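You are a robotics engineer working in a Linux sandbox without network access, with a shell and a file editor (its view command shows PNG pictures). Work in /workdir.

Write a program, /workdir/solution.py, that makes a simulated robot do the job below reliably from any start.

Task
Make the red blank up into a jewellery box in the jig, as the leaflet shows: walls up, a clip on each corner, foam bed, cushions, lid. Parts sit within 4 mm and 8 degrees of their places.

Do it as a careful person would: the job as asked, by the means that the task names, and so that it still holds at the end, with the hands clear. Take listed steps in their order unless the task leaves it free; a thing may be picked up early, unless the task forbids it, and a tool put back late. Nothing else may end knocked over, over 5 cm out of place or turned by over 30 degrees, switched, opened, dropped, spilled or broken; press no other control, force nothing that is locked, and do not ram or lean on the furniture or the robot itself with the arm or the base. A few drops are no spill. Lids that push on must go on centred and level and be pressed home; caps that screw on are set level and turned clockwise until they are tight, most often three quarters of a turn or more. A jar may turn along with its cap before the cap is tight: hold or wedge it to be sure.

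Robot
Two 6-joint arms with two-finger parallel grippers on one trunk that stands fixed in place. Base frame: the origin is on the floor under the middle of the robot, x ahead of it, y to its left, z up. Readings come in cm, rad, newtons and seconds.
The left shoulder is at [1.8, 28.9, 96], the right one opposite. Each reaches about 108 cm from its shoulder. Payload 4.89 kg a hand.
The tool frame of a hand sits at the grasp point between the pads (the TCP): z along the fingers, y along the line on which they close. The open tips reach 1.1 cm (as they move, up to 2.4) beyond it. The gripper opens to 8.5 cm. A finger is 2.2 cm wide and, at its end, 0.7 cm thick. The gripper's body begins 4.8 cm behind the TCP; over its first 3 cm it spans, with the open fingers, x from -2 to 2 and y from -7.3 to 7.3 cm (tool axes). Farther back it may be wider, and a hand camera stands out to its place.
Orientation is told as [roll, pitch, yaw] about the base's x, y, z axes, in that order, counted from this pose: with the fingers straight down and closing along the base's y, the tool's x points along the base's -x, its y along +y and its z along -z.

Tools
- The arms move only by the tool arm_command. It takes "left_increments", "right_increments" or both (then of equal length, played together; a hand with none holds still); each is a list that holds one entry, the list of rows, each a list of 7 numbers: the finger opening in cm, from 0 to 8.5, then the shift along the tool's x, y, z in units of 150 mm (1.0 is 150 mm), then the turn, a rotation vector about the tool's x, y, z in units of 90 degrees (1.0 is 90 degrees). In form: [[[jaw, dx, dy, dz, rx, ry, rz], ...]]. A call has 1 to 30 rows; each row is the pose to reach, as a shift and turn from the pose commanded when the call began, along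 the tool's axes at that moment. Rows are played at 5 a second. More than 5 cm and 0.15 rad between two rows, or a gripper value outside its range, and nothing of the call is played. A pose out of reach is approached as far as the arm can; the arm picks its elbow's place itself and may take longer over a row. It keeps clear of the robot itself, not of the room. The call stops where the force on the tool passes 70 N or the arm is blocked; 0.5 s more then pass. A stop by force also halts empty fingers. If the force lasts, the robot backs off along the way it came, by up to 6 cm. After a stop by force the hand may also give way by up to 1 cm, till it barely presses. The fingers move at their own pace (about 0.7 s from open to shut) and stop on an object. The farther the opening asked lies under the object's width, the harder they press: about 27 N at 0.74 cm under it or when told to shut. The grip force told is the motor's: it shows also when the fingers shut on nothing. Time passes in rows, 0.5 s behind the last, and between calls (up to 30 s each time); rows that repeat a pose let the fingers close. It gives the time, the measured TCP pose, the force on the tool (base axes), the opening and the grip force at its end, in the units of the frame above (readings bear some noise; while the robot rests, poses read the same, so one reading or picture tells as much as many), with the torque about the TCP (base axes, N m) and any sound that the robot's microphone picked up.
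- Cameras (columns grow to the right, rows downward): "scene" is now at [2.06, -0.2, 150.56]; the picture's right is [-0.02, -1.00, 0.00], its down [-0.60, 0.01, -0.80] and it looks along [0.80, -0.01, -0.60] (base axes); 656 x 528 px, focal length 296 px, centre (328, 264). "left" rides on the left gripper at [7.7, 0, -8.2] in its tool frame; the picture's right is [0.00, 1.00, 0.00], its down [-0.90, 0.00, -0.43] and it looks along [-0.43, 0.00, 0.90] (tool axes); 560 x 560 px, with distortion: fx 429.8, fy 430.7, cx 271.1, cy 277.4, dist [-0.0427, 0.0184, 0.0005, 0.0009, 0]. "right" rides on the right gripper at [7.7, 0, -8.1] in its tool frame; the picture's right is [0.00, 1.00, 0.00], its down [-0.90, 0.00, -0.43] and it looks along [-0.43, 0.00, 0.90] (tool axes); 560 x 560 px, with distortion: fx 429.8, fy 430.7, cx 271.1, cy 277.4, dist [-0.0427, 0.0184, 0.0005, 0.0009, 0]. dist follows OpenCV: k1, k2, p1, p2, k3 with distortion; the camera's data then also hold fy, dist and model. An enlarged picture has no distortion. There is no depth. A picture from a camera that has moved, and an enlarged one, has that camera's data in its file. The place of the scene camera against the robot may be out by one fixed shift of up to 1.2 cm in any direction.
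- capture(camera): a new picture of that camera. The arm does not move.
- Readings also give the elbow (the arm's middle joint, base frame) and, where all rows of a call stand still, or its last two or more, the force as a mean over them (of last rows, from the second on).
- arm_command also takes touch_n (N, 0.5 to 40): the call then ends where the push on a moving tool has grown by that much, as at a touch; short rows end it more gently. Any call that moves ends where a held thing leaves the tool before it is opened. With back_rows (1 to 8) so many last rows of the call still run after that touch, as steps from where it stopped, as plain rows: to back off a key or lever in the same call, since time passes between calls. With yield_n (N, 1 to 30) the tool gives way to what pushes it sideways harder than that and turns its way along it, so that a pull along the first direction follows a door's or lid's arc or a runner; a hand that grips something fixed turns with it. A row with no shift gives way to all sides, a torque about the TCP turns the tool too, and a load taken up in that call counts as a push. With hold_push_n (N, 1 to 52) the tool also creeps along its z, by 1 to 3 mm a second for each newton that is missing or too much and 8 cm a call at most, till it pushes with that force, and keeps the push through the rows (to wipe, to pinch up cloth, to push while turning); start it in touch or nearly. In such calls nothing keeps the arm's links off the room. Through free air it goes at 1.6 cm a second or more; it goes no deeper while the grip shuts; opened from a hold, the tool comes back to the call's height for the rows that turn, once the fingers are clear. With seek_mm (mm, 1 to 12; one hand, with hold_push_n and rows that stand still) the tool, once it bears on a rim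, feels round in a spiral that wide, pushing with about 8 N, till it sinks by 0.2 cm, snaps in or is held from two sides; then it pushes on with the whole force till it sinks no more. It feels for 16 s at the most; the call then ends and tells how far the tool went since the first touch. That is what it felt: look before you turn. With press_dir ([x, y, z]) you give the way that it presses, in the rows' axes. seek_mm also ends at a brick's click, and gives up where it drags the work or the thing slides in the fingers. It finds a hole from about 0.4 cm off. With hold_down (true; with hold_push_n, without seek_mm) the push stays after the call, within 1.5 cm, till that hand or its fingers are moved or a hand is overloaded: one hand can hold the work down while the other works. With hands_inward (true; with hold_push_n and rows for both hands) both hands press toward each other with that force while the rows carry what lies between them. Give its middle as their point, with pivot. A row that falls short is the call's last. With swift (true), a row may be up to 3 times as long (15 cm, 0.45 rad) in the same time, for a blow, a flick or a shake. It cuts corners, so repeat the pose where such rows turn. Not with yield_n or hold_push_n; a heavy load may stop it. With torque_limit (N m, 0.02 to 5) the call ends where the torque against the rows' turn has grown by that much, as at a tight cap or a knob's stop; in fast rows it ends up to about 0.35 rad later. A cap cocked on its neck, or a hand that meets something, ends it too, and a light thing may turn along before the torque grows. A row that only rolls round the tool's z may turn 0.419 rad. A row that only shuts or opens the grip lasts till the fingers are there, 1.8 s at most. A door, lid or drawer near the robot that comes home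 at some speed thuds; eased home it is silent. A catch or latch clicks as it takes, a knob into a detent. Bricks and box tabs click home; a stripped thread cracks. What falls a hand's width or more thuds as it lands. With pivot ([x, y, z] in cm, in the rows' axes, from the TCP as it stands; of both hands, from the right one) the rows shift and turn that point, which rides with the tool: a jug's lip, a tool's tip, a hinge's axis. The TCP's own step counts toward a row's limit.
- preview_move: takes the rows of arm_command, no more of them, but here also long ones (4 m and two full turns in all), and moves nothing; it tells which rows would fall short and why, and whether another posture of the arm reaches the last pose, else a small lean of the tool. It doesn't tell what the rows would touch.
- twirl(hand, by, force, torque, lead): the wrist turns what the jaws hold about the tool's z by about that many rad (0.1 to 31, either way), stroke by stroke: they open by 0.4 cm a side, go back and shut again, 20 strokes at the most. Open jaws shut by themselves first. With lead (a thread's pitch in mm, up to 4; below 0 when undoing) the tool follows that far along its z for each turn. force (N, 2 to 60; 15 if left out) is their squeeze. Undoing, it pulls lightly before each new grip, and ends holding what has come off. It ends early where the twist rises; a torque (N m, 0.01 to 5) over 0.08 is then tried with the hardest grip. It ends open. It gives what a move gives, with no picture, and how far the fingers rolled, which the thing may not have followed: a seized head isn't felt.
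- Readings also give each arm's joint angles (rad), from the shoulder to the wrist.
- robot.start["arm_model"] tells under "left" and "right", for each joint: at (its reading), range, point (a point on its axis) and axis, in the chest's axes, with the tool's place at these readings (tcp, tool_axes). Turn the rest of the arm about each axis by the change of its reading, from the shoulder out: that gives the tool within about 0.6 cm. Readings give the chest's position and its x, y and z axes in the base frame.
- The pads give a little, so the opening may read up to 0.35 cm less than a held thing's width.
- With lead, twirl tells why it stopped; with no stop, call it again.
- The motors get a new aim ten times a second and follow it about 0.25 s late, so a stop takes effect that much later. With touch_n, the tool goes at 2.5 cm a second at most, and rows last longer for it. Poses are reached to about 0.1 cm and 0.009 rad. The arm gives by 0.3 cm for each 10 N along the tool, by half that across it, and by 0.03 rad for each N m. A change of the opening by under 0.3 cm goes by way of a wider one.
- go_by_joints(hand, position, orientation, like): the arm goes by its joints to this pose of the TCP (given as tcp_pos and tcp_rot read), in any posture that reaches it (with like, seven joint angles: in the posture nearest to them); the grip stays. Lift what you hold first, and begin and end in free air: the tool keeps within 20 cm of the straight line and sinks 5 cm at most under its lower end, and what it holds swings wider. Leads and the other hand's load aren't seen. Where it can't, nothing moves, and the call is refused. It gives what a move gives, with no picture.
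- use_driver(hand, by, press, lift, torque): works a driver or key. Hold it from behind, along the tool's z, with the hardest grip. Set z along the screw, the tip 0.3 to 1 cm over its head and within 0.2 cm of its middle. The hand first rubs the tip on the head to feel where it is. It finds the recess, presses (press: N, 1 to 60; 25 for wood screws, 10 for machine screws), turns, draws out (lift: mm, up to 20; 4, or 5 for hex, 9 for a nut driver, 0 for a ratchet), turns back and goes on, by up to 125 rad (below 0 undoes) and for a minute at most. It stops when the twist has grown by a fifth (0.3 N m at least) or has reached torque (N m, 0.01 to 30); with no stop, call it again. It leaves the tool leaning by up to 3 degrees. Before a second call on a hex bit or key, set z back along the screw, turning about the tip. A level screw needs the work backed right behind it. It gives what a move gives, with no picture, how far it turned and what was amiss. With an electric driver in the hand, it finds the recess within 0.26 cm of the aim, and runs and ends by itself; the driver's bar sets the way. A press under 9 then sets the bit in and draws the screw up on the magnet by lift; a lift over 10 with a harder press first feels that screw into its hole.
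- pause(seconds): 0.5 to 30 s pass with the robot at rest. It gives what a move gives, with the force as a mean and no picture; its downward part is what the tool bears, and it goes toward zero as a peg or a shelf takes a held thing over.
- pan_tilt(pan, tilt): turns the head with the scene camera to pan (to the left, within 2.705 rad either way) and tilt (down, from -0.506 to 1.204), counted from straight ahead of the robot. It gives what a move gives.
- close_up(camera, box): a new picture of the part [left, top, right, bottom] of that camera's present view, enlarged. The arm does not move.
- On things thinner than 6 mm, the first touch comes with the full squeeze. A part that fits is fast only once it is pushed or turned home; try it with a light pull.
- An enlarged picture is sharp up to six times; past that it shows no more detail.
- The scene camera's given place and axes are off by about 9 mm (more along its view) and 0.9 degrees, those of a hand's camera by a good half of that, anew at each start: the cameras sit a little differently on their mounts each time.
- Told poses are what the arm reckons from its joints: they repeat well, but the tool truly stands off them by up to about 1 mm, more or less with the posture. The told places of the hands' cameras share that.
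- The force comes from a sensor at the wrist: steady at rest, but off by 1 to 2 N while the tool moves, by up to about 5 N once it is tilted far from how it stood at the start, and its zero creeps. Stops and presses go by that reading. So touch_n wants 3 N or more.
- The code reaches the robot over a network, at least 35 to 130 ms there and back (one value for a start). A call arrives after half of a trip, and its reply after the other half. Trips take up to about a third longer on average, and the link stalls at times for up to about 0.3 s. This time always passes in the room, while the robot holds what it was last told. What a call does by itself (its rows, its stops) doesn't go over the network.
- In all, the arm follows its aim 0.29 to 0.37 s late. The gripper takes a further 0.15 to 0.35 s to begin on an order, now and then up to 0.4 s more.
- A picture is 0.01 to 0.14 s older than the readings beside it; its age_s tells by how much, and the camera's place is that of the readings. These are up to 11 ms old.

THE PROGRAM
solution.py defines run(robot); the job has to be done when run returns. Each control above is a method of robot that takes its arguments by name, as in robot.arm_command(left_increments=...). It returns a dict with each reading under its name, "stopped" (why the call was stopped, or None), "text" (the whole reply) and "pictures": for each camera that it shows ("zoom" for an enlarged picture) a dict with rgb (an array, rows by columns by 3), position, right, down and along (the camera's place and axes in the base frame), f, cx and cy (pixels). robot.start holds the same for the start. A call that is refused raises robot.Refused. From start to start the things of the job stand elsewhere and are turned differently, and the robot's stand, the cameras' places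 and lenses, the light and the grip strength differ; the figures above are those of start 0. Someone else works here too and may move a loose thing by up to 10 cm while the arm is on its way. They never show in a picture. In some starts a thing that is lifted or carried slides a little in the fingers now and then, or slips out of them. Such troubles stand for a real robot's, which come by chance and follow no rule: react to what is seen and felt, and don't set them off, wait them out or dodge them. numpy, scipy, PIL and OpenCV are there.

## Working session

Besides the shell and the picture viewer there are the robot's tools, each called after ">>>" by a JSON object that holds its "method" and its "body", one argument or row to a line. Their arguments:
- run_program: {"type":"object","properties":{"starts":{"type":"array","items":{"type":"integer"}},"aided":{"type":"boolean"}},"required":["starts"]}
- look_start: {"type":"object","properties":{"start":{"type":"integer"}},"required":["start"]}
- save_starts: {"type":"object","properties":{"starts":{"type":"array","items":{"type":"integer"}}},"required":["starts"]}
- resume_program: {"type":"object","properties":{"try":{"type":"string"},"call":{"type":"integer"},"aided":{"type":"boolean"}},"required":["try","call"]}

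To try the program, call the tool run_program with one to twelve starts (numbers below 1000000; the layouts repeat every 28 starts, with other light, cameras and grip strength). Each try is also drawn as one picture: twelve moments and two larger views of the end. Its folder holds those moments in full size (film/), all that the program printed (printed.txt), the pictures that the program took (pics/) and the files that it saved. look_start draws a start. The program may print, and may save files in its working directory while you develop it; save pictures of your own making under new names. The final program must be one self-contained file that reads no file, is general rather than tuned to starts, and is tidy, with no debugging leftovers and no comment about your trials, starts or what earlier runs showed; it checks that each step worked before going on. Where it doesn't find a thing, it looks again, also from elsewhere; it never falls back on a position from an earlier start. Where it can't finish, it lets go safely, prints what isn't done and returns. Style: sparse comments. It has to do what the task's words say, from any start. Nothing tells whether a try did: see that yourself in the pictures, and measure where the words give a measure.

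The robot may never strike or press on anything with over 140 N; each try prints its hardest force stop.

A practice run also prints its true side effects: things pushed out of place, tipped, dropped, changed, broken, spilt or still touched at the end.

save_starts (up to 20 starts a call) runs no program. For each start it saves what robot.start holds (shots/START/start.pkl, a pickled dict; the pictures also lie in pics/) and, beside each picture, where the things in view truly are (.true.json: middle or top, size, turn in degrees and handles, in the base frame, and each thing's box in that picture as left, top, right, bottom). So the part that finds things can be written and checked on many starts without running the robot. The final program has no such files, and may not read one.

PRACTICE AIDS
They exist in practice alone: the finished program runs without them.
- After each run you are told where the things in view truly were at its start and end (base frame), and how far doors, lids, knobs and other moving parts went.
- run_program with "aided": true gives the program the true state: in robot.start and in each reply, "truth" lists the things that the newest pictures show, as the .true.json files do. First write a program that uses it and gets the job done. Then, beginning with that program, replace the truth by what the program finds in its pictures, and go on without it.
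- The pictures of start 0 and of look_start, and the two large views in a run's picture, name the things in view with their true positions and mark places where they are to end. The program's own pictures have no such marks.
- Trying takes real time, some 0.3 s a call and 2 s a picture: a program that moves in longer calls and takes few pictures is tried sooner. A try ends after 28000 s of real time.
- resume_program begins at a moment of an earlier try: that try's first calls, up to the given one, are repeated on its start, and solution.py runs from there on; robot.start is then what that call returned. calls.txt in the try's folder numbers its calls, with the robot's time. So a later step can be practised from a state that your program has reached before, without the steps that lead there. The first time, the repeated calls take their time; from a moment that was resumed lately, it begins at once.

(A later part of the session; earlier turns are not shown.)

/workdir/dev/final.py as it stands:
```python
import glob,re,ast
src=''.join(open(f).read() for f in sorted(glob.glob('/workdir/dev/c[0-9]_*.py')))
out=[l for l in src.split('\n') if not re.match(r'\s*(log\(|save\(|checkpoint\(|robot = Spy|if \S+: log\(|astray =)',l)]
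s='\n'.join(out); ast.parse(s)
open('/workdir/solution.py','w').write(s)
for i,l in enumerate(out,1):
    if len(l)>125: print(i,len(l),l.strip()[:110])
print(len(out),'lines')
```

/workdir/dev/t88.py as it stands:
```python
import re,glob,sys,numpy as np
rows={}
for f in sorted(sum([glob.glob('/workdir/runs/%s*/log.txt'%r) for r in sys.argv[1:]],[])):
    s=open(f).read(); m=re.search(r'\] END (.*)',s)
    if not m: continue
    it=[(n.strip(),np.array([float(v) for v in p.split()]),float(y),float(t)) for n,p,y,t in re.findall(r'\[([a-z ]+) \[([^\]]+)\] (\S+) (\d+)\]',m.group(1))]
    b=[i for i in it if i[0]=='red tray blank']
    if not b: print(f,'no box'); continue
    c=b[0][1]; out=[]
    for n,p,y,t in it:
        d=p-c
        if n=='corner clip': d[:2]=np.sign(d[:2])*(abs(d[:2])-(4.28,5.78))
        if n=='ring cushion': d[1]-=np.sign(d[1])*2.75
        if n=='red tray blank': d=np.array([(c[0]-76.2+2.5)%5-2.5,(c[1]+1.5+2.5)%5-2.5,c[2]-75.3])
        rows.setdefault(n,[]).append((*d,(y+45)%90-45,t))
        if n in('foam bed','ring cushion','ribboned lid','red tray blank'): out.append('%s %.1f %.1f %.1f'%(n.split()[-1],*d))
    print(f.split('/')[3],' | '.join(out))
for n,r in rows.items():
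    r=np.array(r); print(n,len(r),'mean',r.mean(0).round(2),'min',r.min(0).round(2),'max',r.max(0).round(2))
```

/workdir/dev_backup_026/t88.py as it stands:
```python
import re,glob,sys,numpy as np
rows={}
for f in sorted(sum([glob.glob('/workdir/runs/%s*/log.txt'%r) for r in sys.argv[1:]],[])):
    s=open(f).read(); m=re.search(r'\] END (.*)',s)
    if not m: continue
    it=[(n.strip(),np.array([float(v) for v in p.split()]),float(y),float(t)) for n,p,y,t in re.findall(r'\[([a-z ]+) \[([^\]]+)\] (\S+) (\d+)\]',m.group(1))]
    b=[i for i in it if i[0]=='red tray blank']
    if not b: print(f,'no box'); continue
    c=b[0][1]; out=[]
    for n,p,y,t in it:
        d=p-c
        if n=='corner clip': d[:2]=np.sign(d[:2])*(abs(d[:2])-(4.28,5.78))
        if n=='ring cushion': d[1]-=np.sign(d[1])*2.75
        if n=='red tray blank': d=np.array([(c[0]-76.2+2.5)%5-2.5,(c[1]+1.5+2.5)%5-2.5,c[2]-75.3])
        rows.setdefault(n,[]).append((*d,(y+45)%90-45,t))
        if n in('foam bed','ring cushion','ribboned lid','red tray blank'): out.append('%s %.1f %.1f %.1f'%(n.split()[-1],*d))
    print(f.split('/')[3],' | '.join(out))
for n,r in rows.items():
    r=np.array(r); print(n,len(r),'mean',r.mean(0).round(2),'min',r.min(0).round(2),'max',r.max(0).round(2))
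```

```bash
cd /workdir/dev; python3 final.py; python3 t88.py 031; echo; for r in /workdir/runs/031_*; do echo "== ${r##*start}: takes $(grep -c '] take' $r/log.txt) gripped $(grep -c '] gripped' $r/log.txt) inhand $(grep -c '] in hand' $r/log.txt) seated $(grep -c '] seated' $r/log.txt)"; grep -E "review [a-z ]+ ([1-9]|0\.[6-9])|jig (right|left)|ASTRAY|leaves|left the|slid |drag |draw tray|blocked|force on" $r/log.txt | grep -v "jig" | cut -c1-210; done
```

```text
1812 lines
031_start353 blank 0.1 0.0 0.0 | bed -0.1 0.0 0.9 | cushion -0.1 0.1 1.4 | cushion -0.2 -0.0 1.4 | lid -0.1 0.0 3.7
031_start354 blank 0.1 0.0 0.0 | bed -0.1 0.0 0.9 | cushion -0.1 -0.1 1.4 | cushion -0.1 -0.1 1.4 | lid -0.1 0.0 3.7
031_start355 blank 0.1 0.0 0.0 | bed 0.0 -0.1 0.9 | cushion -0.1 -0.1 1.4 | cushion -0.1 -0.1 1.4 | lid -0.1 0.0 3.7
031_start356 blank 0.0 0.1 0.0 | bed -0.1 -0.2 0.9 | cushion -0.1 -0.2 1.4 | cushion -0.1 -0.2 1.4 | lid 0.1 -0.2 3.7
031_start358 blank 0.1 0.0 0.0 | bed -0.1 0.0 0.9 | cushion -0.1 0.1 1.4 | cushion 0.0 -0.1 1.4 | lid -0.1 0.0 3.7
031_start359 blank 0.1 0.0 0.0 | bed -0.1 0.0 0.9 | cushion -0.2 0.0 1.4 | cushion -0.1 -0.0 1.4 | lid 0.0 0.0 3.7
031_start360 blank 0.1 0.0 0.0 | bed -0.1 0.0 0.9 | cushion -0.1 -0.0 1.4 | cushion -0.1 0.0 1.4 | lid -0.1 0.0 3.7
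031_start361 blank 0.1 0.1 0.0 | bed 0.0 -0.1 0.9 | cushion -0.1 -0.1 1.4 | cushion -0.1 -0.0 1.4 | lid -0.1 -0.1 3.7
031_start362 blank 0.1 0.0 0.0 | bed -0.1 0.0 0.9 | cushion -0.1 -0.1 1.4 | cushion -0.2 -0.0 1.4 | lid -0.1 0.0 3.7
031_start364 blank 0.1 0.0 0.0 | bed -0.1 0.0 0.9 | cushion -0.2 -0.1 1.4 | cushion -0.1 0.1 1.4 | lid -0.1 0.0 3.7
031_start368 blank 0.1 0.0 0.0 | bed -0.1 -0.1 0.9 | cushion -0.2 -0.0 1.4 | cushion -0.1 -0.0 1.4 | lid -0.1 0.0 3.7
031_start381 blank 0.1 0.0 0.0 | bed -0.1 -0.1 0.9 | cushion -0.1 -0.1 1.4 | cushion 0.0 -0.0 1.4 | lid -0.1 0.0 3.7
red tray blank 12 mean [0.09 0.02 0.   0.   0.  ] min [0. 0. 0. 0. 0.] max [0.1 0.1 0.  0.  0. ]
corner clip 48 mean [-0.07 -0.05  2.4   0.    0.  ] min [-0.12 -0.18  2.4   0.    0.  ] max [0.12 0.08 2.4  0.   0.  ]
foam bed 12 mean [-0.08 -0.05  0.9   0.08  0.  ] min [-0.1 -0.2  0.9  0.   0. ] max [0.  0.  0.9 1.  0. ]
ring cushion 24 mean [-0.11 -0.04  1.4  -0.04  0.  ] min [-0.2  -0.15  1.4  -1.    0.  ] max [0.   0.05 1.4  1.   0.  ]
ribboned lid 12 mean [-0.07 -0.02  3.7   0.    0.  ] min [-0.1 -0.2  3.7  0.   0. ] max [0.1 0.  3.7 0.  0. ]

== 353: takes 15 gripped 15 inhand 14 seated 9
[122 610s]    right [83.11 -33.46 77.3] [0.03 0.702 -1.598] F [-0.4 -0.3 0.4] gap 1.63 45.0 stopped in row 7 (right hand): the force on the tool changed by as much as was asked; the comma []
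[184 875s] review cushion 2.422
[241 1059s] slid [1.1 -0.8 4.1]
[291 1141s]    right [81.82 -5.92 77.76] [-0.002 -0.037 0.274] F [0.6 0.1 4.4] gap 0.0 34.6 stopped in row 3 (right hand): the force on the tool passed its limit at 70 N (the readings are []
[385 1348s]    right [73.23 -34.33 82.49] [0.009 0.005 -1.217] F [1.5 -0.5 0.4] gap 0.0 36.1 stopped in row 8 (right hand): the held thing left the tool; the commanded pose is now the meas []
[505 1607s]    right [81.16 -9.24 79.53] [0.0 -0.004 0.009] F [1.2 -0.2 1.0] gap 3.57 29.2 stopped in row 11 (right hand): the force on the tool changed by as much as was asked; the comm []
[587 1784s]    left [79.21 13.57 80.1] [-0.002 0.008 0.651] F [0.2 0.7 0.8] gap 2.2 31.1 stopped in row 6 (left hand): the force on the tool changed by as much as was asked; the comman []
[608 1829s]    right [81.12 -6.06 81.72] [0.002 -0.164 -1.571] F [2.6 -1.2 1.1] gap 2.2 31.9 stopped in row 10 (right hand): the force on the tool changed by as much as was asked; the comm []
[611 1836s]    right [81.14 -6.04 81.7] [-0.002 -0.164 -1.571] F [2.0 -1.2 1.5] gap 2.2 31.8 stopped in row 6 (right hand): the force on the tool changed by as much as was asked; the comma []
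== 354: takes 9 gripped 9 inhand 10 seated 8
[350 1165s]    right [86.0 -11.51 78.78] [0.0 -0.086 0.002] F [-0.3 0.6 0.3] gap 1.8 39.2 stopped in row 16 (right hand): the force on the tool changed by as much as was asked; the comm []
[359 1179s]    right [86.08 -11.36 78.86] [0.0 -0.068 -0.007] F [0.4 -0.3 -0.5] gap 1.8 38.5 stopped in row 16 (right hand): the force on the tool changed by as much as was asked; the comm []
[468 1430s]    right [86.22 -11.94 82.51] [-0.001 -0.175 1.571] F [-0.6 -0.7 1.3] gap 2.2 38.0 stopped in row 6 (right hand): the force on the tool changed by as much as was asked; the comma []
== 355: takes 17 gripped 17 inhand 15 seated 8
[112 557s] draw tray 0.269 [1.995 0.138 0.005] [-3.422 -5.28 3.437] 0.175
[140 682s]    right [68.41 -35.32 76.85] [0.003 -0.002 1.047] F [-1.0 0.9 1.7] gap 1.39 0.0 stopped in row 8 (right hand): the force on the tool changed by as much as was asked; the comma []
[225 1054s]    right [64.57 -3.04 77.4] [-0.002 -0.004 0.345] F [-0.1 -0.3 0.6] gap 1.63 28.5 stopped in row 8 (right hand): the force on the tool changed by as much as was asked; the comma []
[337 1311s]    right [76.71 -11.02 77.83] [0.004 -0.038 0.234] F [0.1 0.3 3.8] gap 0.0 18.4 stopped in row 2 (right hand): the force on the tool passed its limit at 70 N (the readings are []
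[560 1819s]    right [76.03 -14.38 80.05] [0.0 -0.251 0.0] F [0.0 -1.2 0.2] gap 3.55 22.7 stopped in row 11 (right hand): the force on the tool changed by as much as was asked; the comm []
[614 1939s]    left [74.2 8.49 80.2] [0.002 0.004 -2.503] F [-0.9 -1.0 0.9] gap 2.19 28.5 stopped in row 6 (left hand): the force on the tool changed by as much as was asked; the comman []
[635 1983s]    right [76.15 -11.55 81.69] [0.0 0.003 1.568] F [-0.1 -1.0 -0.3] gap 2.19 28.2 stopped in row 10 (right hand): the force on the tool changed by as much as was asked; the comm []
[638 1991s]    right [76.15 -11.54 81.68] [0.0 0.003 1.568] F [-0.4 -1.6 0.2] gap 2.19 27.9 stopped in row 5 (right hand): the force on the tool changed by as much as was asked; the comma []
== 356: takes 10 gripped 10 inhand 9 seated 8
[235 866s] review clip 2.936
[241 896s] review clip 2.936
[487 1439s]    right [76.26 -11.63 81.66] [0.003 0.014 -1.576] F [-1.1 -0.5 1.9] gap 2.18 20.2 stopped in row 10 (right hand): the force on the tool changed by as much as was asked; the comm []
[490 1447s]    right [76.29 -11.63 81.65] [0.003 0.014 -1.576] F [-1.2 -0.9 2.4] gap 2.18 21.0 stopped in row 5 (right hand): the force on the tool changed by as much as was asked; the comma []
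== 358: takes 11 gripped 11 inhand 11 seated 8
[444 1488s]    right [86.18 -8.72 79.67] [-0.002 0.009 0.005] F [0.6 -0.3 0.8] gap 3.57 31.3 stopped in row 11 (right hand): the force on the tool changed by as much as was asked; the comm []
[496 1606s]    right [86.23 -11.86 81.8] [0.004 -0.168 1.567] F [0.6 -0.3 2.2] gap 2.2 32.1 stopped in row 5 (right hand): the force on the tool changed by as much as was asked; the comma []
== 359: takes 11 gripped 11 inhand 11 seated 8
[307 1037s]    right [79.96 -20.25 77.61] [0.002 0.005 0.0] F [0.2 0.1 0.6] gap 0.68 19.9 stopped in row 6 (right hand): the force on the tool changed by as much as was asked; the comma []
[417 1290s]    right [81.2 -32.73 78.05] [-0.001 0.651 -1.574] F [-0.7 -0.1 0.7] gap 3.57 15.5 stopped in row 6 (right hand): the force on the tool changed by as much as was asked; the comma []
[486 1444s]    right [86.26 -2.4 81.94] [0.002 -0.413 1.565] F [-0.5 -0.2 0.6] gap 2.21 19.9 stopped in row 10 (right hand): the force on the tool changed by as much as was asked; the comm []
[489 1452s]    right [86.27 -2.4 81.91] [0.0 -0.417 1.568] F [-1.3 -0.4 2.0] gap 2.21 19.5 stopped in row 6 (right hand): the force on the tool changed by as much as was asked; the comma []
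== 360: takes 17 gripped 16 inhand 15 seated 8
[134 694s]    right [74.06 -29.37 77.47] [0.017 -0.764 1.552] F [2.0 -1.1 -1.5] gap 1.65 25.8 stopped in row 7 (right hand): the force on the tool changed by as much as was asked; the comma []
[185 860s] slid [0.7 1.0 5.5]
[362 1230s]    right [87.63 -11.45 82.78] [0.007 -0.206 1.543] F [1.5 -0.4 -0.2] gap 0.0 20.8 stopped in row 9 (right hand): the held thing left the tool; the commanded pose is now the meas []
[405 1338s]    right [74.63 -28.83 76.91] [-0.009 1.047 -2.1] F [2.3 -1.3 0.6] gap 0.68 26.1 stopped in row 6 (right hand): the force on the tool changed by as much as was asked; the comma []
[516 1577s]    right [79.98 -29.66 78.7] [-0.003 0.476 1.564] F [-0.8 -1.3 1.9] gap 2.68 25.1 stopped in row 6 (right hand): the force on the tool changed by as much as was asked; the comma []
[553 1665s]    right [81.18 1.25 79.49] [-0.004 0.007 -0.009] F [0.5 0.1 0.6] gap 3.56 24.9 stopped in row 11 (right hand): the force on the tool changed by as much as was asked; the comm []
[579 1721s]    left [79.29 18.45 79.93] [0.004 0.0 0.688] F [1.4 0.6 0.3] gap 2.2 25.7 stopped in row 6 (left hand): the force on the tool changed by as much as was asked; the comman []
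[600 1766s]    right [81.19 -2.15 81.8] [0.0 -0.265 1.565] F [1.3 0.0 0.7] gap 2.2 25.4 stopped in row 10 (right hand): the force on the tool changed by as much as was asked; the comm []
[603 1773s]    right [81.2 -2.14 81.79] [0.0 -0.265 1.565] F [0.8 0.3 1.2] gap 2.2 24.9 stopped in row 5 (right hand): the force on the tool changed by as much as was asked; the comma []
== 361: takes 16 gripped 13 inhand 13 seated 8
[120 578s]    right [93.71 -23.91 78.22] [-0.012 1.063 2.668] F [2.2 0.4 -0.1] gap 1.47 0.0 stopped in row 8 (right hand): the arm was blocked (forearm on something outside); the commande [the right forearm lea
[143 676s]    right [94.27 -23.76 78.28] [-0.014 1.06 2.67] F [0.9 0.4 0.2] gap 1.53 0.1 stopped in row 7 (right hand): the arm was blocked (forearm on something outside); the commande [the right forearm leant 
[168 756s]    right [91.97 -22.49 84.04] [-0.276 0.688 2.089] F [1.4 0.8 0.4] gap 0.0 25.0 stopped in row 8 (right hand): the held thing left the tool; the commanded pose is now the meas [hardest press of base 
[265 1029s]    right [81.91 -0.92 77.81] [0.0 -0.037 0.337] F [-1.6 -0.4 3.9] gap 0.0 23.5 stopped in row 3 (right hand): the force on the tool passed its limit at 70 N (the readings are [hardest press of base 
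[392 1300s]    right [87.19 -29.45 78.62] [-0.011 0.271 2.073] F [0.0 0.7 0.8] gap 1.47 0.7 stopped in row 7 (right hand): the force on the tool changed by as much as was asked; the comma [hardest press of base
[397 1309s] review foam bed 15.154
[421 1372s]    right [84.21 -21.81 77.4] [0.0 -0.014 1.571] F [-0.6 0.4 -0.6] gap 2.37 33.0 stopped in row 6 (right hand): the force on the tool changed by as much as was asked; the comma [hardest press of base
[477 1495s]    right [81.21 -1.48 78.79] [0.0 -0.011 0.007] F [-0.5 -0.3 -0.2] gap 1.8 25.6 stopped in row 15 (right hand): the force on the tool changed by as much as was asked; the comm [hardest press of base
[486 1510s]    right [81.38 -1.35 78.79] [0.001 -0.012 -0.002] F [-0.4 0.1 -0.7] gap 1.8 25.0 stopped in row 16 (right hand): the force on the tool changed by as much as was asked; the comm [hardest press of ba
[561 1681s]    right [81.19 1.18 79.69] [0.0 0.023 0.004] F [-0.2 0.2 -0.4] gap 3.6 33.4 stopped in row 11 (right hand): the force on the tool changed by as much as was asked; the comm [hardest press of base tr
[612 1791s]    right [81.21 -2.14 81.73] [0.0 -0.265 1.576] F [-1.3 -0.4 0.5] gap 2.19 33.4 stopped in row 5 (right hand): the force on the tool changed by as much as was asked; the comma [hardest press of base
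== 362: takes 11 gripped 11 inhand 11 seated 8
[418 1362s]    right [81.19 -10.09 79.33] [0.002 -0.327 1.574] F [1.4 0.0 -0.4] gap 6.35 24.8 stopped in row 10 (right hand): the force on the tool changed by as much as was asked; the comm []
[498 1533s]    right [81.19 -7.0 81.74] [-0.007 -0.171 1.574] F [0.9 0.1 1.1] gap 2.2 23.8 stopped in row 5 (right hand): the force on the tool changed by as much as was asked; the comma []
== 364: takes 12 gripped 12 inhand 12 seated 8
[177 839s] slid [1.8 2.7 4.8]
[428 1427s]    right [86.21 -14.25 79.5] [0.005 0.01 0.007] F [0.2 1.5 0.8] gap 3.56 33.4 stopped in row 11 (right hand): the force on the tool changed by as much as was asked; the comm []
[453 1492s]    right [81.85 -39.95 77.86] [-0.237 0.82 0.93] F [1.1 3.2 0.2] gap 6.52 33.4 stopped in row 7 (right hand): the force on the tool changed by as much as was asked; the comma []
[473 1543s]    right [85.94 -8.68 79.87] [0.0 -0.239 -0.004] F [0.6 1.6 1.0] gap 3.56 32.4 stopped in row 11 (right hand): the force on the tool changed by as much as was asked; the comm []
[499 1602s]    left [84.19 8.62 79.99] [-0.002 0.0 0.578] F [0.0 0.7 1.3] gap 2.2 33.0 stopped in row 6 (left hand): the force on the tool changed by as much as was asked; the comman []
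[520 1645s]    right [86.09 -11.84 81.72] [-0.002 -0.172 1.572] F [-0.1 1.8 1.3] gap 2.2 33.0 stopped in row 10 (right hand): the force on the tool changed by as much as was asked; the comm []
[523 1651s]    right [86.12 -11.83 81.71] [-0.002 -0.172 1.572] F [0.2 1.4 1.6] gap 2.2 32.6 stopped in row 6 (right hand): the force on the tool changed by as much as was asked; the comma []
== 368: takes 13 gripped 13 inhand 13 seated 8
[123 615s]    right [71.91 -12.65 78.71] [-0.136 -0.382 -1.562] F [0.7 0.2 1.7] gap 1.32 40.6 stopped in row 8 (right hand): the force on the tool changed by as much as was asked; the comma []
[238 1029s] slid [0.7 0.5 3.3]
[566 1688s]    right [81.22 -2.17 81.86] [0.0 -0.255 1.578] F [-0.3 -0.1 0.4] gap 2.2 31.5 stopped in row 10 (right hand): the force on the tool changed by as much as was asked; the comm []
[569 1695s]    right [81.24 -2.15 81.84] [0.0 -0.255 1.578] F [-0.5 0.4 1.5] gap 2.2 32.4 stopped in row 5 (right hand): the force on the tool changed by as much as was asked; the comma []
== 381: takes 13 gripped 13 inhand 13 seated 8
[546 1658s]    right [81.24 -6.04 81.69] [0.004 -0.173 -1.576] F [-0.4 -0.4 0.1] gap 2.19 37.9 stopped in row 5 (right hand): the force on the tool changed by as much as was asked; the comma []
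```

```bash
cd /workdir/runs; sed -n 1,200p 031_start361/log.txt | awk -F'[][ ]' '$2>=105 && $2<=215' | cut -c1-520 | sed 's/the commanded pose.*measured one//' | head -40; echo; grep -l -E "leant|hardest press|arm was blocked" 0*/log.txt | tr '\n' ' '
```

```text
[105 446s] inspect lid [1.41 41.307 0.7] [[7.258 0.799 0] [0.892 0.599 1]] [ERR [0.0 -0.01 -0.21] 0 -36.0]
[105 467s] plan 2.405 right True [-4.18 5.68 2.65] width 0.72  leans [0.017 0.0] strains [0.112 0.134] risk 0.77
[105 496s] plan 2.416 right True [-4.18 5.68 2.65] width 0.72  leans [0.035 0.0] strains [0.121 0.134] risk 0.779
[105 523s] plan 22.045 right False [-10.0 -9.0 0.52] width 0.72  leans [1.045 0.524] strains [1.213 0.258] risk 4.242
[112 552s] inspect clip [15.778 -23.261 -1.22] [[9.243 0.934 180] [6.081 0.916 176]] [ERR [-0.04 0.06 0.08] 180 -27.0]
[112 557s] plan 20.525 right False [-10.0 -9.0 0.52] width 0.72  leans [1.042 0.524] strains [1.203 0.258] risk 4.232
[118 575s] take clip [8.85 0.974] [-0.041 0.033 -0.004] [ERR [-0.08 0.09 0.08] 180 -27.0]
[120 578s]    right [93.71 -23.91 78.22] [-0.012 1.063 2.668] F [2.2 0.4 -0.1] gap 1.47 0.0 stopped in row 8 (right hand): the arm was blocked (forearm on something outside); the commande [the right forearm leant on something up to 76 N hardest press of base trunk or arm so far: 51 N]
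[121 580s]    right [93.71 -23.91 78.23] [-0.012 1.061 2.669] F [1.8 0.0 0.1] gap 1.47 0.1  [hardest press of base trunk or arm so far: 51 N]
[122 581s]    right [90.5 -22.37 80.11] [-0.012 1.063 2.669] F [2.2 0.9 0.1] gap 1.47 0.0  [hardest press of base trunk or arm so far: 51 N]
[123 586s]    right [93.68 -20.9 90.39] [0.477 -0.435 -1.077] F [1.2 0.5 0.0] gap 8.49 0.1  [hardest press of base trunk or arm so far: 51 N]
[124 588s]    right [95.23 -20.23 95.24] [0.164 0.421 -2.693] F [0.5 -0.3 -0.7] gap 8.49 0.1  [hardest press of base trunk or arm so far: 51 N]
[126 590s]    right [95.1 -12.58 95.37] [0.155 0.424 -2.617] F [-0.3 0.1 -0.3] gap 8.49 0.0  [hardest press of base trunk or arm so far: 51 N]
[127 591s] tray again 0.654 [0.159 -0.019 0.003] 0.001
[128 592s]    right [92.3 -22.18 99.27] [0.164 0.424 -2.721] F [1.0 -0.5 0.4] gap 8.49 0.2  [hardest press of base trunk or arm so far: 51 N]
[129 594s] review clip 0.396
[129 594s] review clip 0.396
[130 596s]    right [93.69 -22.98 85.96] [0.267 0.134 -1.968] F [0.2 -0.7 0.2] gap 8.49 0.1  [hardest press of base trunk or arm so far: 51 N]
[132 599s]    right [94.46 -25.21 86.24] [-0.006 -0.047 0.044] F [-0.3 -1.0 -0.5] gap 8.49 0.0  [hardest press of base trunk or arm so far: 51 N]
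[134 603s]    right [95.08 -25.25 86.37] [-0.133 0.272 2.723] F [0.4 -0.7 -0.6] gap 8.49 0.0  [hardest press of base trunk or arm so far: 51 N]
[135 617s] inspect clip [15.77 -23.277 -1.253] [[9.246 0.931 180] [8.096 0.931 179]] [ERR [-0.03 0.09 0.12] 180 -27.0]
[135 649s] plan 23.559 right False [-10.0 -9.0 0.52] width 0.72  leans [1.046 0.524] strains [1.22 0.258] risk 4.249
[136 660s]    right [74.6 -13.81 95.47] [0.384 -0.141 -1.021] F [0.9 0.2 0.0] gap 8.49 0.0  [hardest press of base trunk or arm so far: 51 N]
[137 663s]    right [66.16 -9.02 99.29] [0.161 0.422 -2.498] F [0.3 -0.4 -0.4] gap 8.49 0.1  [hardest press of base trunk or arm so far: 51 N]
[139 669s]    right [82.37 -18.03 85.07] [-0.834 -0.122 1.122] F [0.9 0.8 0.2] gap 1.53 0.2  [hardest press of base trunk or arm so far: 51 N]
[140 671s]    right [89.71 -22.05 78.64] [0.003 1.047 2.674] F [1.5 0.5 0.6] gap 1.53 0.1  [hardest press of base trunk or arm so far: 51 N]
[141 672s] take clip [8.196 0.966] [-0.042 0.029 -0.004] [ERR [-0.07 0.11 0.12] 180 -27.0]
[142 673s]    right [92.0 -23.11 77.19] [0.003 1.045 2.681] F [1.9 0.4 -0.2] gap 1.53 0.1  [hardest press of base trunk or arm so far: 51 N]
[143 676s]    right [94.27 -23.76 78.28] [-0.014 1.06 2.67] F [0.9 0.4 0.2] gap 1.53 0.1 stopped in row 7 (right hand): the arm was blocked (forearm on something outside); the commande [the right forearm leant on something up to 82 N hardest press of base trunk or arm so far: 81 N]
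[144 677s]    right [94.27 -23.76 78.29] [-0.014 1.06 2.67] F [1.3 0.8 -0.3] gap 1.53 0.1  [hardest press of base trunk or arm so far: 81 N]
[145 678s]    right [91.13 -22.27 80.24] [-0.014 1.06 2.67] F [2.0 0.3 0.4] gap 1.53 0.1  [hardest press of base trunk or arm so far: 81 N]
[146 683s]    right [94.02 -20.89 90.41] [0.473 -0.433 -1.071] F [0.3 0.3 -0.2] gap 8.52 0.1  [hardest press of base trunk or arm so far: 81 N]
[147 685s]    right [95.43 -20.31 95.3] [0.157 0.425 -2.695] F [-0.4 -0.2 -0.8] gap 8.52 0.1  [hardest press of base trunk or arm so far: 81 N]
[149 687s]    right [95.2 -12.6 95.29] [0.166 0.421 -2.618] F [0.2 0.1 -0.4] gap 8.52 0.1  [hardest press of base trunk or arm so far: 81 N]
[150 688s] tray again 0.754 [-0.282 0.079 0.002] 0.001
[151 690s]    right [92.43 -22.11 99.27] [0.157 0.422 -2.723] F [0.8 0.4 0.2] gap 8.52 0.0  [hardest press of base trunk or arm so far: 81 N]
[152 691s] review clip 0.563
[152 691s] review clip 0.563
[153 693s]    right [93.68 -22.99 85.97] [0.269 0.129 -1.964] F [-0.5 -0.1 0.0] gap 8.52 0.1  [hardest press of base trunk or arm so far: 81 N]
[155 697s]    right [94.5 -25.23 86.26] [-0.005 -0.047 0.045] F [-0.1 -0.1 -1.2] gap 8.52 0.0  [hardest press of base trunk or arm so far: 81 N]

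026_start200/log.txt 031_start361/log.txt 
```

View /workdir/runs/031_start361/film.png

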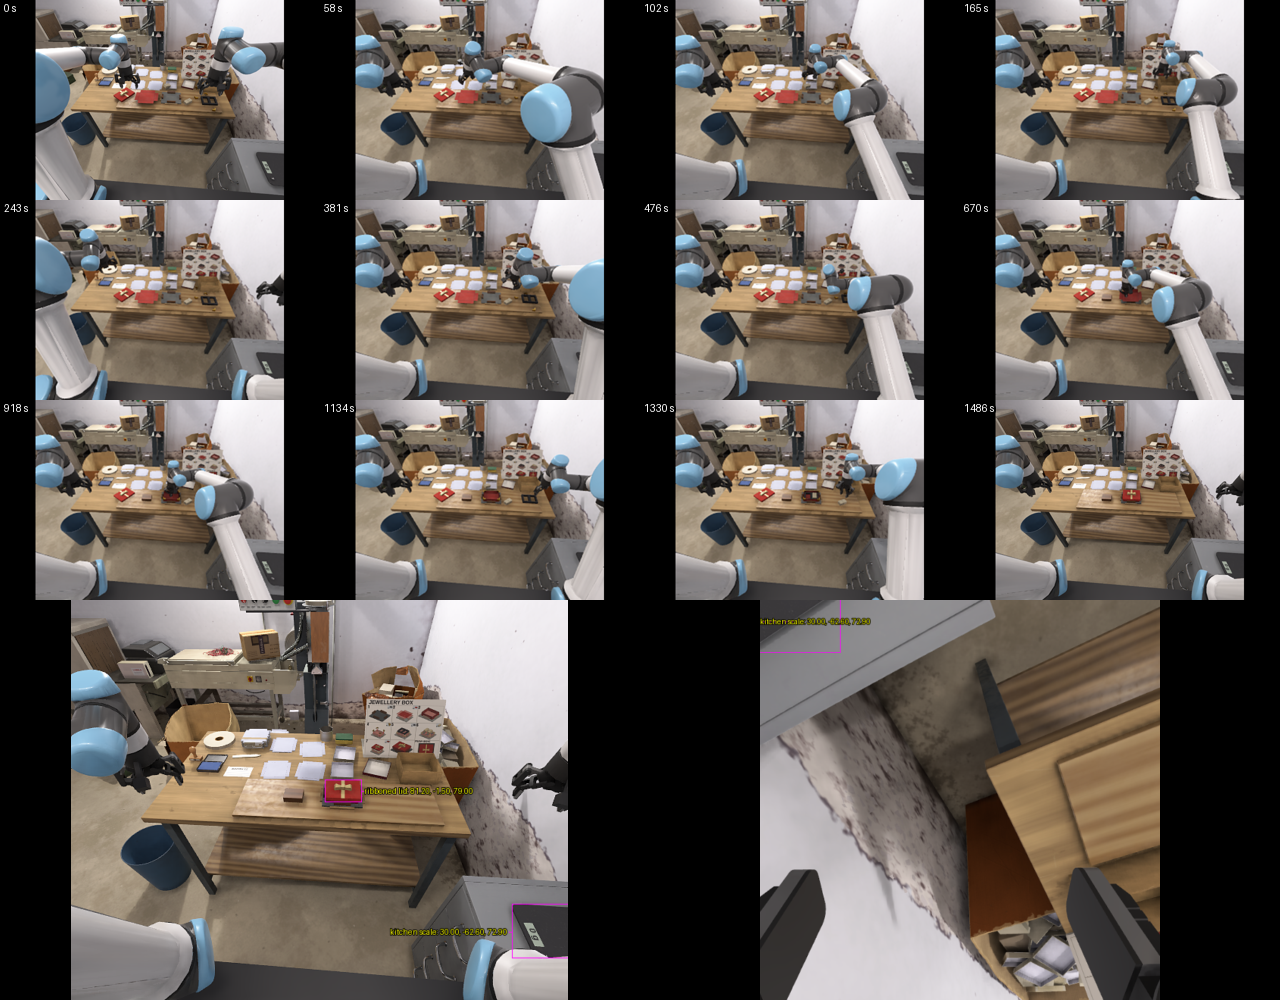

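```bash
cd /workdir; ls; ls dev | head -150; wc -l dev/c*.py; ls -d */ | head; ls tries 2>/dev/null | tail -20
```

```text
dev
dev_backup_026
dev_backup_030
pics
runs
shots
solution.py
start0
tab.py
v
bedT.pkl
build.sh
c1_core.py
c2_shapes.py
c3_fit.py
c4_find.py
c5_site.py
c6_grasp.py
c7_bench.py
c8_job.py
clipT.pkl
cushionT.pkl
dbg.py
e_0.py
e_1.py
e_2.py
e_3.py
e_4.py
e_5.py
e_6.py
e_7.py
e_8.py
e_blank.py
e_survey.py
e_sv.py
ed.py
explib.py
final.py
lcalT.pkl
lg.sh
lidT.pkl
mont.py
off.py
t1.py
t10.py
t11.py
t12.py
t13.py
t14.py
t15.py
t16.py
t17.py
t18.py
t19.py
t2.py
t20.py
t21.py
t3.py
t4.py
t5.py
t6.py
t64.py
t68.py
t69.py
t7.py
t70.py
t71.py
t72.py
t73.py
t74.py
t75.py
t76.py
t77.py
t78.py
t8.py
t80.py
t81.py
t82.py
t83.py
t84.py
t85.py
t86.py
t87.py
t88.py
t89.py
t9.py
t90.py
t91.py
t92.py
t93.py
t94.py
t95.py
t96.py
t97.py
  242 dev/c1_core.py
  208 dev/c2_shapes.py
  118 dev/c3_fit.py
  192 dev/c4_find.py
  155 dev/c5_site.py
  143 dev/c6_grasp.py
  436 dev/c7_bench.py
  361 dev/c8_job.py
 1855 total
dev/
dev_backup_026/
dev_backup_030/
pics/
runs/
shots/
start0/
v/
```

```bash
cd /workdir/dev; cat c1_core.py
```

```text
"""Makes up a jewellery box in the jig: walls, corner clips, foam bed, cushions, lid.

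Every part is located by fitting its shape to pictures of the hand cameras, laid down anew until one grip takes it
to its seat, put in by touch, and looked at there before the next one is fetched.
"""
import itertools
from collections import namedtuple
from functools import lru_cache
from math import acos, asin, atan2, cos, hypot, pi, radians, sin, sqrt

import cv2
import numpy as np
from scipy.spatial import ConvexHull, cKDTree
from scipy.spatial.transform import Rotation

# Lengths are in cm, angles in rad; a pose is a 4 x 4 matrix in the base frame.
EX, EY, EZ = np.eye(3)
DOWN = np.diag([-1.0, 1.0, -1.0])


class Trouble(Exception):
    pass


def unit(v):
    v = np.asarray(v, float)
    return v / np.maximum(np.linalg.norm(v, axis=-1, keepdims=True), 1e-12)


def turn(vector):
    return cv2.Rodrigues(np.array(vector, float))[0]


def turn_of(R):
    return Rotation.from_matrix(R[:3, :3]).as_rotvec()


def pose(p=(0, 0, 0), R=None):
    T = np.eye(4)
    T[:3, 3] = p
    if R is not None:
        T[:3, :3] = R
    return T


def level(p, yaw=0.0):
    return pose(p, turn(EZ * yaw))


def inv(T):
    return pose(-T[:3, :3].T @ T[:3, 3], T[:3, :3].T)


def apply(T, points):
    return np.asarray(points, float) @ T[:3, :3].T + T[:3, 3]


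def shifted(T, by):
    return pose(T[:3, 3] + by, T[:3, :3])


def raised(T, by):
    return shifted(T, EZ * by)


def yaw_of(T):
    return atan2(T[1, 0] - T[0, 1], T[0, 0] + T[1, 1])


def tilt_of(T):
    return acos(np.clip(T[2, 2], -1, 1))


def apart(A, B):
    """Distance and angle between two poses."""
    c = (np.sum(A[:3, :3] * B[:3, :3]) - 1) / 2
    return np.linalg.norm(A[:3, 3] - B[:3, 3]), acos(np.clip(c, -1, 1))


def between(A, B, k):
    w = turn_of(A[:3, :3].T @ B[:3, :3])
    return pose(A[:3, 3] + k * (B[:3, 3] - A[:3, 3]), A[:3, :3] @ turn(k * w))


def wrap(a):
    return (a + pi) % (2 * pi) - pi


# ---------------------------------------------------------------- arms and cameras

class View:
    """An undistorted picture and the pose of the hand that took it."""

    def __init__(self, picture, hand, arm):
        self.rgb = np.ascontiguousarray(picture['rgb'])
        self.f, self.centre = picture['f'], np.array([picture['cx'], picture['cy']])
        self.hand, self.arm, self.gap = hand, arm, arm.gap
        self.size = np.array(self.rgb.shape[1::-1])
        self.cache = {}

    @property
    def camera(self):
        return self.hand @ self.arm.mount

    def project(self, points, camera=None):
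        q = apply(inv(self.camera if camera is None else camera), points)
        return q[..., :2] / np.maximum(q[..., 2:], 1.0) * self.f + self.centre

    def rays(self, pixels):
        q = (np.asarray(pixels, float) - self.centre) / self.f
        return unit(np.concatenate([q, np.ones_like(q[..., :1])], -1) @ self.camera[:3, :3].T)

    def on_plane(self, pixels, z):
        origin, d = self.camera[:3, 3], self.rays(pixels)
        return origin + d * (z - origin[2]) / d[..., 2:]


class Arm:
    def __init__(self, robot, side):
        self.robot, self.side = robot, side
        self.read(robot.start)
        self.aim, self.jaw = self.pose, min(self.gap, 8.5)
        pic = robot.start['pictures'][side]
        axes = Rotation.from_matrix(np.column_stack([pic['right'], pic['down'], pic['along']])).as_matrix()
        self.mount = self.told_mount = inv(self.pose) @ pose(pic['position'], axes)
        self.balance = np.ones(3, np.float32)
        self.lens, self.frame = (pic['f'], pic['cx'], pic['cy']), pic['rgb'].shape[1::-1]
        model = robot.start['arm_model'][side]
        joint, axis = np.array(model['point']), np.array(model['axis'])
        self.base = joint[0] + robot.start['chest position']
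        across = np.eye(3) - np.outer(axis[1], axis[1])
        self.upper = np.linalg.norm(across @ (joint[3] - joint[1]))
        self.fore = np.linalg.norm(across @ (joint[4] - joint[3]))
        self.offset = (joint[5] - joint[0]) @ axis[1]
        self.knuckle = abs((joint[6] - joint[5]) @ axis[5])
        self.length = abs((np.array(model['tcp']) - joint[5]) @ axis[6])

    def read(self, reply):
        s = self.side
        self.pose = pose(reply[s + '_tcp_pos'], Rotation.from_euler('xyz', reply[s + '_tcp_rot']).as_matrix() @ DOWN)
        self.gap = reply[s + '_finger_gap']
        self.force, self.torque = np.array(reply[s + '_force']), np.array(reply[s + '_wrist_torque'])
        self.stopped = reply['stopped']

    def posture(self, T):
        """Spare reach and wrist spin for a tool pose; None if the arm cannot take it."""
        z = T[:3, 2]
        w = T[:3, 3] - self.length * z - self.base
        r = hypot(w[0], w[1])
        if r < 25:
            return None
        heading = atan2(w[1], w[0]) - asin(self.offset / r)
        ahead, side = np.array([cos(heading), sin(heading), 0]), np.array([-sin(heading), cos(heading), 0])
        za, zs = z @ ahead, z @ side
        if abs(zs) > 0.9:
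            return None
        link = (za * EZ - z[2] * ahead) / hypot(za, z[2])
        p = w - self.knuckle * link
        spare = self.upper + self.fore - hypot(p @ ahead, p[2])
        spin = atan2(link @ T[:3, 1], -link @ T[:3, 0])
        if not 0.8 < spare < 50 or abs(spin) > 2.95:
            return None
        return spare, spin

    def leaning(self, point, lean, spin=0.0):
        """Tool pose at a point, leaning away from the shoulder and spun about its own axis."""
        d = np.asarray(point) - self.base
        heading = atan2(d[1], d[0]) - asin(self.offset / hypot(d[0], d[1]))
        return pose(point, turn(EZ * heading) @ turn(-EY * lean) @ DOWN @ turn(EZ * spin))

    def play(self, poses, hold=0, **options):
        """Runs through closely spaced poses; tells whether the last one was reached without a stop."""
        poses = list(poses) + [poses[-1]] * hold
        for first in range(0, len(poses), 30):
            part, back = poses[first:first + 30], inv(self.aim)
            rows = [[float(v) for v in (self.jaw, *(D[:3, 3] / 15), *(turn_of(D) / (pi / 2)))]
                    for D in (back @ T for T in part)]
            self.read(self.robot.arm_command(**{self.side + '_increments': [rows]}, **options))
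            astray = apart(self.pose, part[-1])[0] > 1.5 and np.linalg.norm(self.force) < 12 and not self.stopped
            if astray: log('ASTRAY', (self.pose - part[-1])[:3, 3], hold)
            self.aim = self.pose if self.stopped else part[-1]
            if self.stopped:
                return False
        return True

    def move(self, *targets, step=4.0, swing=0.14, jaw=None, hold=0, **options):
        """Goes straight from target to target, by rows of at most that step and swing."""
        if jaw is not None:
            self.jaw = float(np.clip(jaw, 0, 8.5))
        poses, last = [], self.aim
        for T in targets:
            distance, angle = apart(last, T)
            n = int(max(distance / step, angle / swing)) + 1
            poses += [between(last, T, (k + 1) / n) for k in range(n)]
            last = T
        return self.play(poses, hold, **options)

    def spins(self, A, B):
        """Poses from A to B that lean the short way and spin the way the wrist allows."""
        axis = np.cross(A[:3, 2], B[:3, 2])
        lean = unit(axis) * atan2(np.linalg.norm(axis), A[:3, 2] @ B[:3, 2])
        rest = turn_of((turn(lean) @ A[:3, :3]).T @ B[:3, :3])[2]
        a, b = self.posture(A), self.posture(B)
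        if a and b:
            rest += 2 * pi * round((b[1] - a[1] - rest) / (2 * pi))
        n = int(max(apart(A, B)[0] / 4.5, hypot(np.linalg.norm(lean), rest) / 0.13)) + 1
        return [pose(A[:3, 3] + k * (B[:3, 3] - A[:3, 3]), turn(k * lean) @ A[:3, :3] @ turn(EZ * k * rest))
                for k in np.arange(1, n + 1) / n]

    def go(self, target, jaw=None, hold=0):
        return self.move(*self.spins(self.aim, target), step=4.7, swing=0.145, jaw=jaw, hold=hold)

    def grip(self, jaw):
        self.move(self.aim, jaw=jaw, hold=4)

    def descend(self, T, height):
        """Comes down on a pose through free air, so that the next move starts from where the tool really is."""
        self.move(raised(T, height), step=1.0, swing=0.08)
        if self.move(T, step=0.4, hold=2, touch_n=6):
            log('   descend', (self.pose - T)[:3, 3], apart(self.pose, T)[1])
            self.aim = self.pose

    def holds(self, width):
        return max(width - 0.55, 0.1) < self.gap < 1.03 * width + 0.13

    def look(self, point=None, width=None):
        """A picture: the whole view, or an enlarged one of about that width round a point."""
        w, h = self.frame
        box = [0, 0, w, h]
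        if point is not None:
            f, cx, cy = self.lens
            q = apply(inv(self.pose @ self.mount), point)
            half = np.clip(f * width / q[2] / 2, w / 12, min(w, h) / 2)
            u = np.clip(cx + f * q[0] / q[2], half, w - half)
            v = np.clip(cy + f * q[1] / q[2], half, h - half)
            box = [int(round(c)) for c in (u - half, v - half, u + half, v + half)]
        return View(self.robot.close_up(camera=self.side, box=box)['pictures']['zoom'], self.pose, self)

    def sighting(self, point, distance, lean, spin=0.0):
        """Tool pose that has a point in the middle of the camera's view."""
        T = self.leaning(point, lean, spin)
        return shifted(T, -T[:3, :3] @ (self.mount[:3, 3] + distance * self.mount[:3, 2]))
```

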